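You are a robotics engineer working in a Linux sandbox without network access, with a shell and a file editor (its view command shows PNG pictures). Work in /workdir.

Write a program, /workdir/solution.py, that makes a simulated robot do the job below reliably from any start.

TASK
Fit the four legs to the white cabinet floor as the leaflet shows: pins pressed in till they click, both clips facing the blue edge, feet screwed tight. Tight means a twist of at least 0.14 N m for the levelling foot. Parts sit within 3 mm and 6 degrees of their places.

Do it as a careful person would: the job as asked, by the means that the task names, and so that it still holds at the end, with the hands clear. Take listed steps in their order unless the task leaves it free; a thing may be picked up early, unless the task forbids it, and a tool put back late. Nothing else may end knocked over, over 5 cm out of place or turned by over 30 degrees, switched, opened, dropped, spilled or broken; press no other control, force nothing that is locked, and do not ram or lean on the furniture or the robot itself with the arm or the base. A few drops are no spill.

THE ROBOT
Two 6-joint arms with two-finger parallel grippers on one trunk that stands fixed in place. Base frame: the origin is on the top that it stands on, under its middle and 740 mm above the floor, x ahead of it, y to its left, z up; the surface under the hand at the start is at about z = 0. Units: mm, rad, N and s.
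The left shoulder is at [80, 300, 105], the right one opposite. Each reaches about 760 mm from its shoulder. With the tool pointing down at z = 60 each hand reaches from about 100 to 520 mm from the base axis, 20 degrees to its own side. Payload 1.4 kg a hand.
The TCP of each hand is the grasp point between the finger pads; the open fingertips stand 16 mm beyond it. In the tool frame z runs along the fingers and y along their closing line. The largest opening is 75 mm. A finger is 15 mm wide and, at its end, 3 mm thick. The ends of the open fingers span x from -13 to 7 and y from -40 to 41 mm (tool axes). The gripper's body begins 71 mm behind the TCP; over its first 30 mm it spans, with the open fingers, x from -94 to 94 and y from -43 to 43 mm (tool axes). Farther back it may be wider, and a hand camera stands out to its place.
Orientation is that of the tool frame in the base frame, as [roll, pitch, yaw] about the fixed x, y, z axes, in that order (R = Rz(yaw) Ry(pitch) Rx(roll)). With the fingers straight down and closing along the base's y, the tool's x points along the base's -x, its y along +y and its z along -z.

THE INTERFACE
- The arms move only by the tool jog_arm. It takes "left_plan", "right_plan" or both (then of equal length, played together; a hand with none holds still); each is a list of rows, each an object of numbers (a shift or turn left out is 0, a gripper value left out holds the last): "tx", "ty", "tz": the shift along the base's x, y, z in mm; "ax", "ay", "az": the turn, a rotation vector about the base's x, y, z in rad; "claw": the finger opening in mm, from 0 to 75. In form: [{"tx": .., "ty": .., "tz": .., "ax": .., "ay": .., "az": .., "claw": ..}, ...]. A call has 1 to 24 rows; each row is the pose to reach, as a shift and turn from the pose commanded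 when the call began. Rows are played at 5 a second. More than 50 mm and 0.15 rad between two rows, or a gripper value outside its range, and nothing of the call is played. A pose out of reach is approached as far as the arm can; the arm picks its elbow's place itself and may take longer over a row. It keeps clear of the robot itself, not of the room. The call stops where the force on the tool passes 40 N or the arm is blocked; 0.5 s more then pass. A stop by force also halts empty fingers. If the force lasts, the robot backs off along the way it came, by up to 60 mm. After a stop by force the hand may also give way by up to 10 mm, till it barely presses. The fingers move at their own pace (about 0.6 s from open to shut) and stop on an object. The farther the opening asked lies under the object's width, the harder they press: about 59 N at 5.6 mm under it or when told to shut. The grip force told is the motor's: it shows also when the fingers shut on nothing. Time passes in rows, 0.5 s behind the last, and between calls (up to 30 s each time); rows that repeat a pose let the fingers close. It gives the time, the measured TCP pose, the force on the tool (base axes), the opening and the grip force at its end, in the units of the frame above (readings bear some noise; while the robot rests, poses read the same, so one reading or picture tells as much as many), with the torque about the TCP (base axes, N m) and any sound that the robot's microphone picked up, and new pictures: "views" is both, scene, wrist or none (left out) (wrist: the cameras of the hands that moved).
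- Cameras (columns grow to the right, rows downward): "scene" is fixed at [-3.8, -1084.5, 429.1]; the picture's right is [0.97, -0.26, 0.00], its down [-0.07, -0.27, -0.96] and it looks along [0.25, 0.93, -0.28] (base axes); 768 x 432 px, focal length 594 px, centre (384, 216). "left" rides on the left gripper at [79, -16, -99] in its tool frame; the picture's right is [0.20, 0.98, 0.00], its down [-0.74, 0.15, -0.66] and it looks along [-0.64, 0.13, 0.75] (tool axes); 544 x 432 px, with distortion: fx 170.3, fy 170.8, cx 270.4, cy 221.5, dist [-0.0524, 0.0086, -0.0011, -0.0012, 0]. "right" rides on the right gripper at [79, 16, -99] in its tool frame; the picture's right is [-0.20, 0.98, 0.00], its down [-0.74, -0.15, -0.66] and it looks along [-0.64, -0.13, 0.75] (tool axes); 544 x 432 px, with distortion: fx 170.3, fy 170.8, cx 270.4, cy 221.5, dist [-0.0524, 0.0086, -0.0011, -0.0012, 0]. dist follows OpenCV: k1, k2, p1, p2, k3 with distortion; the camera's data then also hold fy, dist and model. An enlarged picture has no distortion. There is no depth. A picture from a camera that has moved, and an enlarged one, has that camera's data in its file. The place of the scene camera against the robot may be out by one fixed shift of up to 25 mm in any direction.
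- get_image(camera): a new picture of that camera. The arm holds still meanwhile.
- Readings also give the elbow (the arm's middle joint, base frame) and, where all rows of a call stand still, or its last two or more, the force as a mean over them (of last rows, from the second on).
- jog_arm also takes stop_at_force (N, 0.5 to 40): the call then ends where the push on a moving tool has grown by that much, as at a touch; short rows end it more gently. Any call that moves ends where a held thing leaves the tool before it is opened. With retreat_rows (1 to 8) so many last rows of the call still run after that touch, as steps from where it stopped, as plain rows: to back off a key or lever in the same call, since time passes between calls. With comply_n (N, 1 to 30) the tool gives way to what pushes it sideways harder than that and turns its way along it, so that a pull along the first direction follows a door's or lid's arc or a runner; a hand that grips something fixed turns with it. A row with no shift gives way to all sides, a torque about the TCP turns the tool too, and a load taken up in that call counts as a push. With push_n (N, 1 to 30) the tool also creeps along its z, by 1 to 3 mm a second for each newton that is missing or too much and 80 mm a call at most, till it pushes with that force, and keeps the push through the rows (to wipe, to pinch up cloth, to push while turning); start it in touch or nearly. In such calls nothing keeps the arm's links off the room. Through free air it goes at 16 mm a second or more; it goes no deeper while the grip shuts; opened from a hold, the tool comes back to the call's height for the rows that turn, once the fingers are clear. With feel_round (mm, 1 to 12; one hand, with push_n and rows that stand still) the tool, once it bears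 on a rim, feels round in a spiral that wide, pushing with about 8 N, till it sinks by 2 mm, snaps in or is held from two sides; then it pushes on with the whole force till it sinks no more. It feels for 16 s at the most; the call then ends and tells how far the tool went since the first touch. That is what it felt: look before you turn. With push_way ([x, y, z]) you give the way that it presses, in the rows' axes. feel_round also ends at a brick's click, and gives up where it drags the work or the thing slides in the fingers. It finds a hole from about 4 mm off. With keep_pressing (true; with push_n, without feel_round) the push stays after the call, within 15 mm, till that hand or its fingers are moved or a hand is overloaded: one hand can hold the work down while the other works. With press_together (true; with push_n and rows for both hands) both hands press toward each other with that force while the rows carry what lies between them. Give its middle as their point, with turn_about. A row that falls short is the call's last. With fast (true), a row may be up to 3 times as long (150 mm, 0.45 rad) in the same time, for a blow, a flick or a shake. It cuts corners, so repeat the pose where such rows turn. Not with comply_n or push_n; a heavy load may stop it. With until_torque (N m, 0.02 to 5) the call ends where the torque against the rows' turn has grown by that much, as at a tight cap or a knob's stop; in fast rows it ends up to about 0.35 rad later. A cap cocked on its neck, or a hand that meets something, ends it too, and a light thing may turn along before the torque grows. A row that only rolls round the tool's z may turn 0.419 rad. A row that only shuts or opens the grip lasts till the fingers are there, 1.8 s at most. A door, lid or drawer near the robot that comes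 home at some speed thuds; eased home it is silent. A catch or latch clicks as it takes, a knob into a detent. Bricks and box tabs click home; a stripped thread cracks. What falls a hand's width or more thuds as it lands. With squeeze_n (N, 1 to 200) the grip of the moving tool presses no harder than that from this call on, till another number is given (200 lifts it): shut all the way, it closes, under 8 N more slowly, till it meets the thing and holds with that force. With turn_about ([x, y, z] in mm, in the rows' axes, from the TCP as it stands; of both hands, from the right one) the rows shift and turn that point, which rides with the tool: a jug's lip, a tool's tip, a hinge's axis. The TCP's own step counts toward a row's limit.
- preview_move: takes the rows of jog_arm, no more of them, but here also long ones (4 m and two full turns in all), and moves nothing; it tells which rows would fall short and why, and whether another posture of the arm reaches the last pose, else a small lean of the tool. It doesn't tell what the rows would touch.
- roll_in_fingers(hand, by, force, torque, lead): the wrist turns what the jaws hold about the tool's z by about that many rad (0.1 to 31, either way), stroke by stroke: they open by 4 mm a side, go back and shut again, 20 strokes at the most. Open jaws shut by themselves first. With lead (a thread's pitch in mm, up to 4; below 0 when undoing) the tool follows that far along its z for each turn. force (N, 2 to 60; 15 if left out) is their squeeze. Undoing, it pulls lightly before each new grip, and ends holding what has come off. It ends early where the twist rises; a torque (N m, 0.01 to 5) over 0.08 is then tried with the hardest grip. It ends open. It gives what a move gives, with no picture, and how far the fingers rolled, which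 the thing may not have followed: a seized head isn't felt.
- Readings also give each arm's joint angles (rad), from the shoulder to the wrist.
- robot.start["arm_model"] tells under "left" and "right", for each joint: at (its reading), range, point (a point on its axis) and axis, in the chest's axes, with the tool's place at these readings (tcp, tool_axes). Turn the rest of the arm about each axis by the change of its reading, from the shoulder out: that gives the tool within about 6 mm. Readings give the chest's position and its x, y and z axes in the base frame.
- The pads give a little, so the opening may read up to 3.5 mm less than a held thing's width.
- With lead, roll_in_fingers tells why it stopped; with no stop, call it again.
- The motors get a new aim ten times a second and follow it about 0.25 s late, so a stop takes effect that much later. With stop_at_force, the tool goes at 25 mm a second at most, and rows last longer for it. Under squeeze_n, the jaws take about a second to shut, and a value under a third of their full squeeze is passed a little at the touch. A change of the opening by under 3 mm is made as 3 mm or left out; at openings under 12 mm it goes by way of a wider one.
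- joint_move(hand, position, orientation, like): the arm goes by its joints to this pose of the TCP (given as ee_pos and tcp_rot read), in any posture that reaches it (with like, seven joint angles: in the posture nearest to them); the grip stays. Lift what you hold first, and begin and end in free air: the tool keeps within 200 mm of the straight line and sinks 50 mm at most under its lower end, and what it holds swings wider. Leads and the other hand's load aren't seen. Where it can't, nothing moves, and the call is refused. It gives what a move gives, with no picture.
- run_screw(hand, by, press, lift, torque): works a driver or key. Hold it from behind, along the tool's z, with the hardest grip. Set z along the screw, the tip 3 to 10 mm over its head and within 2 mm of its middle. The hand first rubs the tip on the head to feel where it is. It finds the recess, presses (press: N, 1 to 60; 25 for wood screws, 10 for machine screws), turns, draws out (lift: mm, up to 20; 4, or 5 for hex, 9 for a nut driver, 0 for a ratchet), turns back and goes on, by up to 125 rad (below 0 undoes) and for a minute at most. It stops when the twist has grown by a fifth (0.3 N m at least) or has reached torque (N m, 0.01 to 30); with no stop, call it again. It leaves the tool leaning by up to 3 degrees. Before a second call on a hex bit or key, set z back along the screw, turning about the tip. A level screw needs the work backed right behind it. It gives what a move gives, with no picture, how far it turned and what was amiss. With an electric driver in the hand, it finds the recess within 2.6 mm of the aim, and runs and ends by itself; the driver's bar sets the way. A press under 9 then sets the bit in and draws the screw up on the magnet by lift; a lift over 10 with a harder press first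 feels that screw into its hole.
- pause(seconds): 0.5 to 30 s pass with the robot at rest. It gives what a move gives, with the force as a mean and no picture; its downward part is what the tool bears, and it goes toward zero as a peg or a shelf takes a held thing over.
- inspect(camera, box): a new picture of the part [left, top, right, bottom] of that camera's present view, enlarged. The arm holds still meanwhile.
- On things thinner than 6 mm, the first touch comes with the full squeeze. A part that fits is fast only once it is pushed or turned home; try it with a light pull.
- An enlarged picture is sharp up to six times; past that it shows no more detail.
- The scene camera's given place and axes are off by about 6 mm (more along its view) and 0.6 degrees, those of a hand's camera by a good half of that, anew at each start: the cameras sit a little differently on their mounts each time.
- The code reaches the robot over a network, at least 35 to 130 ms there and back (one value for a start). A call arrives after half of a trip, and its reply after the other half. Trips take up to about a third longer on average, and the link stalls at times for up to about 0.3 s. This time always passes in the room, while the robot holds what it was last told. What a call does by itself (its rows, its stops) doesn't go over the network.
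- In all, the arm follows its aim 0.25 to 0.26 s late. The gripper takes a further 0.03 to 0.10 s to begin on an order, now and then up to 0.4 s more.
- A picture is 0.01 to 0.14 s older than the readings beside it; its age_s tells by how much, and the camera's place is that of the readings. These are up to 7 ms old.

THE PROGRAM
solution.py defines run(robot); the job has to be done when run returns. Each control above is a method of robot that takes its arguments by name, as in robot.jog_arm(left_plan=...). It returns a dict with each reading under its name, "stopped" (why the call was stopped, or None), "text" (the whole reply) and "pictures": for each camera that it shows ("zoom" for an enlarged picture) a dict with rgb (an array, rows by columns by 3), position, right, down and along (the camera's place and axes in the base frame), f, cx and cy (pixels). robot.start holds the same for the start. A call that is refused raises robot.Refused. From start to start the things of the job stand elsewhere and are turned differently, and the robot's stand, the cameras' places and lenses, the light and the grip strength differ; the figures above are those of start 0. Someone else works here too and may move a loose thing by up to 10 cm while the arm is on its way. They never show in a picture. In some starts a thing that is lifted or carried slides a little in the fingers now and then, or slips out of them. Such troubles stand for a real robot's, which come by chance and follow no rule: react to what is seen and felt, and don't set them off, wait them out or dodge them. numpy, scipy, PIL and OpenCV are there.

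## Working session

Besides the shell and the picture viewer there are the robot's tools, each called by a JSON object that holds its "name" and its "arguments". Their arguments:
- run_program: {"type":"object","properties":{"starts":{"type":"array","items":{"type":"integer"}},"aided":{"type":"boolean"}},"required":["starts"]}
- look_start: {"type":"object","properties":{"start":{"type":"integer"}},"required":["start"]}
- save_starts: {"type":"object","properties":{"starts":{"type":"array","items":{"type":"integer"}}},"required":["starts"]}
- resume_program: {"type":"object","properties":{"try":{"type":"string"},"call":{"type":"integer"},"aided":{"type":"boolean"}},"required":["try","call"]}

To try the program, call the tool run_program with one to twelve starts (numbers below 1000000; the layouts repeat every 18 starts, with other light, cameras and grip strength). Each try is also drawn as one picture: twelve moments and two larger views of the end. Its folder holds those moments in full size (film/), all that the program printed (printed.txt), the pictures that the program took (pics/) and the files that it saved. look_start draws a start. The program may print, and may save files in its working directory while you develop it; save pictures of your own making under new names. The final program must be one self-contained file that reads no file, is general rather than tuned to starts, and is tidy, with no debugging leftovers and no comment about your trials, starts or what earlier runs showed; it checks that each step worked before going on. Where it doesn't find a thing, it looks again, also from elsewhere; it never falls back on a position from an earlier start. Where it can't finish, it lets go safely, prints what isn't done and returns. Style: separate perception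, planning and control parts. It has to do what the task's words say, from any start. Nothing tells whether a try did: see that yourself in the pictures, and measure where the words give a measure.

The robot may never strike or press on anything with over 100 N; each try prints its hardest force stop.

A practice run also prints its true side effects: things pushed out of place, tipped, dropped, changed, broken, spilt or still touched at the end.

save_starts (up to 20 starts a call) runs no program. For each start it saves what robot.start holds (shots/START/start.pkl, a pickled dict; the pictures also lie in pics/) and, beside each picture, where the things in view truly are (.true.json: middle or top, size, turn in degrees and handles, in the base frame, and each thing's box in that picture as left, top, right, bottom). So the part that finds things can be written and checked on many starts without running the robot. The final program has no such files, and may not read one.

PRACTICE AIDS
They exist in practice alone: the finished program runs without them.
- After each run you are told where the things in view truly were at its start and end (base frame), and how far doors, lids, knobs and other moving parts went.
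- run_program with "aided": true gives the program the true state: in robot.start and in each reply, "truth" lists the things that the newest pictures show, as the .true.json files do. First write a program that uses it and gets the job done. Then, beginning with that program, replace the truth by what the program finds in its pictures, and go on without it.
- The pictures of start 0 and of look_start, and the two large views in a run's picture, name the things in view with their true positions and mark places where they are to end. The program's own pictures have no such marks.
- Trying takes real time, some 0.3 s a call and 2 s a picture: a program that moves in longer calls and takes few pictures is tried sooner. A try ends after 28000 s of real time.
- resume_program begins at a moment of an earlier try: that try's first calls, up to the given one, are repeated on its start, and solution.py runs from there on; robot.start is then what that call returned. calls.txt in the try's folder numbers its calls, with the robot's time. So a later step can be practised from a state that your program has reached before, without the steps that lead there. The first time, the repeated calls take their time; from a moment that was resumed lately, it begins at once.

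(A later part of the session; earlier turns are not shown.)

```bash
cd /workdir && sed -n 330,520p src/70_job.py; cat mock.py; cat ed.py; cat tools.py; cat m18.sh
```

```text
        for again in False, True:
            if again:
                self.scene.shunned.append(self.arm.hand)
                top = max(part.place[2] + part.kind.shape.height for part in self.scene.leg(hole))
                self.look_down_on(self.scene.on_leg(hole, top)[:3, 3], height=top + 55)
            fit = look()
            if fit.support > self.SUPPORT - 0.05 and fit.count > 40:
                return fit.frame
        return None

    def see_on_leg(self, kind, hole):
        """The pose of the topmost part on a leg."""
        scene = self.scene
        prior = scene.on_leg(hole, scene.fitted[hole][kind])

        def look():
            view = scene.unhidden(self.arm.zoom(carry(prior, kind.bounds(10))), prior, but_leg=hole)
            if kind is CLIP:
                return find_clip_on_leg(view.without([(scene.on_leg(hole, TUBE.seat), TUBE_OVER_CLIP)], 1), prior)
            return find_on_leg(kind, view, prior)

        frame = self.inspect_leg(hole, look)
        if frame is None:
            del scene.fitted[hole][kind]
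            self.begin_search(prior[:3, 3])
            raise Setback(f"a {kind.name} is not on its leg")
        return frame

    def press_home(self, kind, hole, frame):
        """Press on a part with the fingertips."""
        top = frame[:3, 3] + UP * kind.shape.height
        hand, = self.handiest(lambda space: plan_press(space, top), kind.top, hole)
        arm = self.arm
        self.go_to(backed(hand, BACK_OFF), kind.top)
        arm.move(shifted(hand, 4 * UP))
        arm.settle(shifted(hand, 4 * UP), FINGERTIPS, 1.0)
        if kind is PIN:
            self.click_home(lambda: shifted(hand, UP * (arm.hand[2, 3] - hand[2, 3] - 3)), (10, 20, 28, 33, 37))
        else:
            arm.line(shifted(hand, UP * (kind.seat - frame[2, 3])), 12, step=5)
        arm.move(backed(hand, BACK_OFF))

    def screw(self, hole):
        """Turn a foot clockwise, stroke by stroke and pressing, till two strokes in a row meet the full twist."""
        gap, heights = FOOT.width + OPENING, self.scene.fitted[hole]
        grip, first, sweep = self.handiest(lambda space: plan_strokes(space, hole), gap, hole)
        arm, axis = self.arm, self.scene.on_leg(hole, 0)[:3, 3]

        def at(yaw, height):
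            return upright(axis * [1, 1, 0] + UP * height, yaw) @ inverse(grip)

        def arc(begin, end, pace, height, sink=0.0):
            shares = np.linspace(0, 1, int(abs(end - begin) / pace) + 2)[1:]
            return [at(begin + (end - begin) * share, height - sink * share) for share in shares]

        self.go_to(backed(at(first, THREAD_START), 25), gap)
        axis = carry(self.see_on_leg(FOOT, hole), UP[None] * FOOT.hold)[0]
        self.go_to(backed(at(first, THREAD_START), 25))
        arm.move(at(first, heights[FOOT]))
        stops, overrun = 0, 0.0
        while stops < 2 and overrun < 1.2 * THREAD_PITCH:
            arm.settle(at(first, heights[FOOT]), PAD, 2.0)
            arm.set_fingers(0)
            if abs(arm.gap - FOOT.width + 1.5) > 3:
                raise Setback("the grip on a foot missed")
            sink = THREAD_PITCH * sweep / (2 * np.pi)
            last = heights[FOOT] - sink < FOOT.seat + 1
            force = 33 if last else 24
            arm.line(at(first, heights[FOOT]), force)
            stroke = arc(first, first - sweep, 0.12 if last else self.PACE[0], (arm.hand @ grip)[2, 3], sink)
            halted = arm.through(stroke, force, **({"until_torque": self.TWIST} if last else {"fast": True}))
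            angle = (first - yaw_of(arm.hand @ grip) + 0.5) % (2 * np.pi) - 0.5
            lower = heights[FOOT] - THREAD_PITCH * angle / (2 * np.pi)
            heights[FOOT], overrun = max(lower, FOOT.seat), overrun + max(0, FOOT.seat - lower)
            stops = stops + 1 if halted and "torque" in halted else 0
            arm.relax()
            arm.set_fingers(gap)
            if halted:
                arm.take_bearings()
            arm.through(arc(first - angle, first, self.PACE[1], heights[FOOT]), fast=True)
        arm.move(backed(at(first, THREAD_START), 25))
        return stops == 2

    def fit(self, kind, hole):
        """Fit one part to a leg, going on from where an earlier try at it ended."""
        if kind not in self.scene.fitted[hole]:
            if self.arm.held is None:
                self.take_stock()
                self.pick(*self.choose(kind, hole))
            self.put_on(hole)
        home = self.screw(hole) if kind is FOOT else kind is not PIN or "snap" in self.arm.sounds
        frame = self.see_on_leg(kind, hole)
        if kind is not FOOT and (not home or frame[2, 3] > kind.seat + (6 if kind is PIN else 3)):
            self.press_home(kind, hole, frame)
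            frame = self.see_on_leg(kind, hole)
            home = kind is not PIN or "snap" in self.arm.sounds
        if not home or frame[2, 3] > kind.seat + (6 if kind is PIN else 3):
            self.scene.fitted[hole][kind] = max(frame[2, 3], kind.seat)
            raise Setback(f"a {kind.name} is not home")

    def straighten(self, kind, hole):
        """Drag a clip round with the inner face of one finger, till its plate faces the blue edge."""
        scene, wanted = self.scene, yaw_of(self.scene.board)
        leg, yaw = scene.on_leg(hole, 0), wanted
        for _ in range(8):
            turn_by = np.clip(wrapped(wanted - yaw), -0.4, 0.4)
            hold, = self.handiest(lambda space: plan_drag(space, leg, yaw, yaw + turn_by), WIDEST, hole)
            arm = self.arm

            def at(angle, inward=-4.0, rise=0.0):
                return upright(leg[:3, 3] + UP * rise, yaw + angle) @ shifted(hold, [inward, 0, 0])

            self.go_to(at(0, -6, STRADDLE), WIDEST)
            if abs(turn_by) > 0:
                arm.move(at(0, -6, 10))
                arm.move(at(0))
                arm.settle(at(0), PAD, 1.0)
                arm.through([at(0, 0), at(0, 3.5), at(0, 3.5)]
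                            + [at(angle, 3.5) for angle in np.linspace(0, turn_by, int(abs(turn_by) / 0.03) + 2)[1:]]
                            + [at(turn_by, 3.5), at(turn_by, 0), at(turn_by, -6)])
                arm.move(at(turn_by, -6, STRADDLE))
            foot = self.see_on_leg(FOOT, hole)
            leg = upright(foot[:3, 3] * [1, 1, 0], wanted)
            prior = upright(leg[:3, 3] + UP * kind.seat, yaw + turn_by)

            def look():
                view = scene.unhidden(self.arm.zoom(carry(prior, ring(40, 7))), prior, but_leg=hole)
                above = [(shifted(leg, UP * TUBE.seat), TUBE_OVER_CLIP), (foot, FOOT.shape.hulls)]
                return find_clip_on_leg(view.without(above, 1), prior)

            clip = self.inspect_leg(hole, look)
            if clip is None:
                raise Setback("a clip was not seen")
            yaw = yaw_of(clip)
            if abs(wrapped(wanted - yaw)) < CLIP_TOLERANCE:
                return
        raise Setback("a clip would not face the blue edge")

    # ---- the whole job

    def recover(self, setback):
        """After a setback: stop pressing, and let go of what is fixed."""
        arm = self.arm
        self.scene.shunned.append(arm.hand)
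        if isinstance(setback, Slip):
            self.begin_search(arm.hand[:3, 3])
        arm.relax()
        if arm.shut and arm.held is None:
            arm.set_fingers(arm.gap + OPENING)

    def carry_out(self, action, kind, hole):
        self.scene.shunned = []
        for tries_left in range(self.PATIENCE)[::-1]:
            try:
                return getattr(self, action)(kind, hole)
            except Setback as setback:
                self.recover(setback)
                if not tries_left:
                    raise

    def work(self):
        self.survey()
        while self.steps:
            self.carry_out(*self.steps[0])
            del self.steps[0]

    def withdraw(self):
        if self.arm.held:
            self.put_back()
        self.go(parked(self.arm.kinematics))


def run(robot):
    job = Job(robot)
    for phase in job.work, job.withdraw:
        try:
            phase()
        except (Setback, robot.Refused) as trouble:
            print(f"Stopped: {trouble}")
    for action, kind, hole in job.steps:
        print(f"Not done: {action} the {kind.name} of leg {hole + 1}")
"""Logic and planning check without the simulator: ideal robot, vision returns its prior."""
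import sys,os,pickle,glob,json,types,time
os.makedirs('/workdir/tmp/mock',exist_ok=True);os.chdir('/workdir/tmp/mock')
src=''.join(open(f).read() for f in sorted(glob.glob('/workdir/src/[1-9]*.py')))
open('/workdir/all.py','w').write(src);exec(compile(src,'/workdir/all.py','exec'))
np.set_printoptions(precision=1,suppress=True,linewidth=190,legacy='1.25')
NM={'socket':'leg socket','pin':'locking pin','tube':'leg tube','clip':'toe kick clip','foot':'levelling foot'}
def truth_of(n):
    out={}
    for f in glob.glob(f'/workdir/shots/{n}/pics/*.true.json'):
        t=json.load(open(f));t=t if isinstance(t,list) else t.get('things',t)
        for x in t: out[x['name'],tuple(x['centre'])]=x
    return list(out.values())
class Mock:
    class Refused(Exception): pass
    def __init__(s,n):
        s.start=pickle.load(open(f'/workdir/shots/{n}/start.pkl','rb'));s.r=dict(s.start);s.t=0;s.calls=0;s.job=None;s.log=[];s.fast=0
        s.K={h:Kinematics(s.start,h) for h in ('left','right')};s.q={h:np.array(s.start[h+'_joint angles'])[Kinematics.JOINTS] for h in s.K}
        s.cmd={h:pose(Rotation.from_euler('xyz',s.start[h+'_tcp_rot']).as_matrix(),s.start[h+'_ee_pos']) for h in s.K};s.minclear=99
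    def jog_arm(s,left_plan=None,right_plan=None,**o):
        h='left' if left_plan else 'right';rows=left_plan or right_plan;assert 1<=len(rows)<=24;s.calls+=1;s.t+=.2*len(rows)+.7
        base=s.cmd[h];prev=base;r=s.r;r['stopped']=None;r['heard']=None;arm=s.job.arm;k=3 if o.get('fast') else 1
        if 'until_torque' in o and s.job.scene.fitted[s.job.steps[0][2]][FOOT]<=FOOT.seat+.01: rows=rows[:2];r['stopped']='the torque grew'
        for row in rows:
            v=np.array([row[a] for a in Arm.ROW_KEYS])*np.repeat([1,LEVER],3);p=nudged(base,v);d=difference(p,prev);prev=p
            assert length(d[:3])<50*k and length(d[3:])<.15*LEVER*k,d
            for _ in range(3): s.q[h]=s.K[h].toward(s.q[h],p)[0]
            if 'claw' in row: r[h+'_finger_gap']=row['claw'] or s.width()
        s.cmd[h]=p;q=s.q[h]
        if s.K[h].room(q)<-.025: print('AIM BEYOND LIMIT',np.degrees(q))
        if arm.push: q=arm.goal+arm.lead if not r['stopped'] else arm.q
        if arm.push>20: r['heard']='snap'
        if r['stopped']: s.cmd[h]=s.K[h].read_pose(q);s.q[h]=q
        q=q-arm.lead*.8;p=s.K[h].read_pose(q)
        r[h+'_ee_pos']=p[:3,3];r[h+'_tcp_rot']=Rotation.from_matrix(p[:3,:3]).as_euler('xyz');r[h+'_joint angles']=np.insert(q,2,0)
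        return dict(r)
    def width(s):
        f=sys._getframe()
        while f:
            if f.f_code.co_name=='pick': return f.f_locals['grasp'].width-1
            if f.f_code.co_name=='screw': return 48
            f=f.f_back
        return 0
    def get_image(s,camera): s.calls+=1;return dict(pictures={camera:s.start['pictures'][camera]})
    def inspect(s,camera,box): s.calls+=1;return dict(pictures={'zoom':s.start['pictures'][camera]})
def locate(shape,view,prior,doubt,ways,tries=3):
    f=prior
    if shape is CLIP.shape and R.job.steps[0][0]=='straighten' and R.job.steps[0] not in R.log: R.log.append(R.job.steps[0]);f=prior@upright(np.zeros(3),-.12)
    return types.SimpleNamespace(frame=f,support=.8,count=100)
_f=Arm.follow
def follow(s,rows,*a,**k): s.goal=rows[-1];return _f(s,rows,*a,**k)
Arm.follow=follow
Scene.looks_right=lambda *a:True
def survey(s):
    sc=s.scene;T=truth_of(N);b=[x for x in T if x['name']=='cabinet floor'][0];sc.board=upright([*b['centre'][:2],0],np.radians(b['yaw']+90))
    for k in KINDS:
        for x in T:
            if x['name']==NM[k.name]: sc.add(Part(k,upright([*x['centre'][:2],k.rest],np.radians(x['yaw']+90))))
    B=sc.board[:3,3];px=195 if N in (0,5,13,16) else 145 if B[0]<290 else 195;px=sc.racks[0][0] if sc.racks else px
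    top=max([r[1] for r in sc.racks],default=B[1]-180)
    while top+46<B[1]-160: top+=46
    C={PIN:[(px-B[0],top-46*i-B[1]) for i in range(4)],FOOT:[(x,y) for x in (45,125,180) for y in (-200,-300)],CLIP:[(x,y) for x in (-45,0) for y in (-200,-300)],SOCKET:[(x,y) for x in (-20,-100,-180) for y in (190,280)],TUBE:[(x,y) for x in (60,130,180) for y in (190,280)]}
    for k in KINDS:
        for x,y in C[k]:
            p=B+[x,y,k.rest]
            if sc.lacking(k)>0 and all(length(p[:2]-o.place[:2])>(30 if k is PIN else 65) for o in sc.loose): sc.add(Part(k,upright(p)))
    pins=np.array(sc.racks);sc.leaflet=upright([pins[0,0]+295,pins[:,1].max()+111,0],0.)
    s.ready=[s.arms[0]]+([s.arms[1]] if length(sc.board[:2,3]-s.arms[1].kinematics.base)<570 else [])
    for a in s.arms: s.arm=a;s.go(parked(a.kinematics))
    sc.map_ground([]);sc.ground.depth[:]=-200;print('lacking',[sc.lacking(k) for k in KINDS],end=' ')
Job.survey=survey
_rec=Job.recover
def recover(s,e): print('\n  SETBACK',s.steps[0][0],s.steps[0][1].name,s.steps[0][2],e,end='');_rec(s,e)
Job.recover=recover
_ch=Job.choose
def choose(s,*a):
    r=_ch(s,*a);print(f'{r[0].side[0]}{np.degrees(r[2].lean):.0f}'+(f'q{np.degrees(r[2].twist):.0f}' if r[2].twist else ''),end=' ');return r
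Job.choose=choose
_h=Job.handiest
def handiest(s,*a):
    r=_h(s,*a)
    if len(r)==3: print(f'[{s.arm.side[0]} sweep{np.degrees(r[2]):.0f} lean{180-tilt_of(r[0]):.0f}]',end=' ')
    else: print(f'[{s.arm.side[0]} drag{180-tilt_of(r[0]):.0f}]',end=' ')
    return r
Job.handiest=handiest
_i=Job.__init__
def init(s,robot): _i(s,robot);robot.job=s
Job.__init__=init
if __name__=='__main__':
    for N in map(int,sys.argv[1:]):
        t=time.time();print(N,end=': ');R=Mock(N);run(R);print(f'calls {R.calls} sim {R.t:.0f} cpu {time.time()-t:.0f}',flush=True)
import glob
def sub(n,a,b,cnt=1):
    f=glob.glob(f'/workdir/src/{n}*.py')[0];s=open(f).read();assert a in s,(f,a);assert cnt!=1 or s.count(a)==1,('many',a);open(f,'w').write(s.replace(a,b))
def method(n,name,new):
    """replace a def (any indent) by new text"""
    import re
    f=glob.glob(f'/workdir/src/{n}*.py')[0];L=open(f).read().split('\n')
    i=[k for k,l in enumerate(L) if re.match(rf'\s*def {name}\(',l)];assert len(i)==1,(name,i);i=i[0];ind=len(L[i])-len(L[i].lstrip());j=i+1
    while j<len(L) and (not L[j].strip() or len(L[j])-len(L[j].lstrip())>ind): j+=1
    while not L[j-1].strip(): j-=1
    L[i:j]=new.strip('\n').split('\n') if new else [];open(f,'w').write('\n'.join(L))
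import pickle,sys,time,glob,json
exec(compile(''.join(open(f).read() for f in sorted(glob.glob('/workdir/src/[1-9]*.py'))),'/workdir/all.py','exec'));open('/workdir/all.py','w').write(''.join(open(f).read() for f in sorted(glob.glob('/workdir/src/[1-9]*.py'))))
from mont import mont
np.set_printoptions(precision=2,suppress=True,linewidth=190,legacy='1.25')
NM={'socket':'leg socket','pin':'locking pin','tube':'leg tube','clip':'toe kick clip','foot':'levelling foot'}
def draw(view,items,label='',gain=1.6,up=1):
    im=(255*(view.image/255)**(1/gain)).astype(np.uint8)[...,::-1].copy()
    im[view.hidden>0]=im[view.hidden>0]*[1,.85,.85]
    im=cv2.resize(im,None,fx=up,fy=up,interpolation=cv2.INTER_CUBIC)
    for shape,frame,col in items:
        for u in view.outline(shape,frame)[1]: cv2.circle(im,tuple(int(round(v*16)) for v in (u+.5)*up-.5),14,col,-1,cv2.LINE_AA,4)
    cv2.putText(im,label,(3,20),0,.6,(0,255,255),2);return im
def load(run): return [d for d in pickle.load(open(f'/workdir/runs/{run}/log.pkl','rb')) if isinstance(d,dict)]
def start_of(n): return pickle.load(open(f'/workdir/shots/{n%18}/start.pkl','rb'))
def stored(run,name='views'):
    f=open(glob.glob(f'/workdir/runs/{run}*')[0]+f'/{name}.pkl','rb');out=[]
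    while True:
        try: x=pickle.load(f)
        except EOFError: return out
        out+=x if isinstance(x,list) else [x]
def zoomview(d):
    v=View.__new__(View);v.image=d['image'];v.size=np.array(v.image.shape[1::-1]);v.focal=d['focal'];v.centre=d['centre'];v.lens=np.zeros(5)
    v.hidden=np.unpackbits(d['hidden'])[:v.size.prod()].reshape(v.image.shape[:2]);v.camera=d['cam'];v.hand=d['hand'];return v
def restore(path):
    class U(pickle.Unpickler):
        def persistent_load(s,i):
            a,b=i.split(':');return globals()[b] if a=='class' else next(k for k in KINDS if k.name==b)
    job=U(open(path,'rb')).load()
    return job
cd /workdir; (OMP_NUM_THREADS=1 timeout 560 python mock.py 0 1 2 3 4 5 6 7 8 > tmp/m1.txt 2>&1 & OMP_NUM_THREADS=1 timeout 560 python mock.py 9 10 11 12 13 14 15 16 17 > tmp/m2.txt 2>&1; wait); cat tmp/m1.txt tmp/m2.txt | grep -v "Not done" | sed 's/lacking \[0, 0, 0, 0, 0\]//; s/sweep//g; s/lean//g; s/l0 /. /g; s/\[l drag0\] /d/g' | uniq | cut -c1-220 | head -50
```

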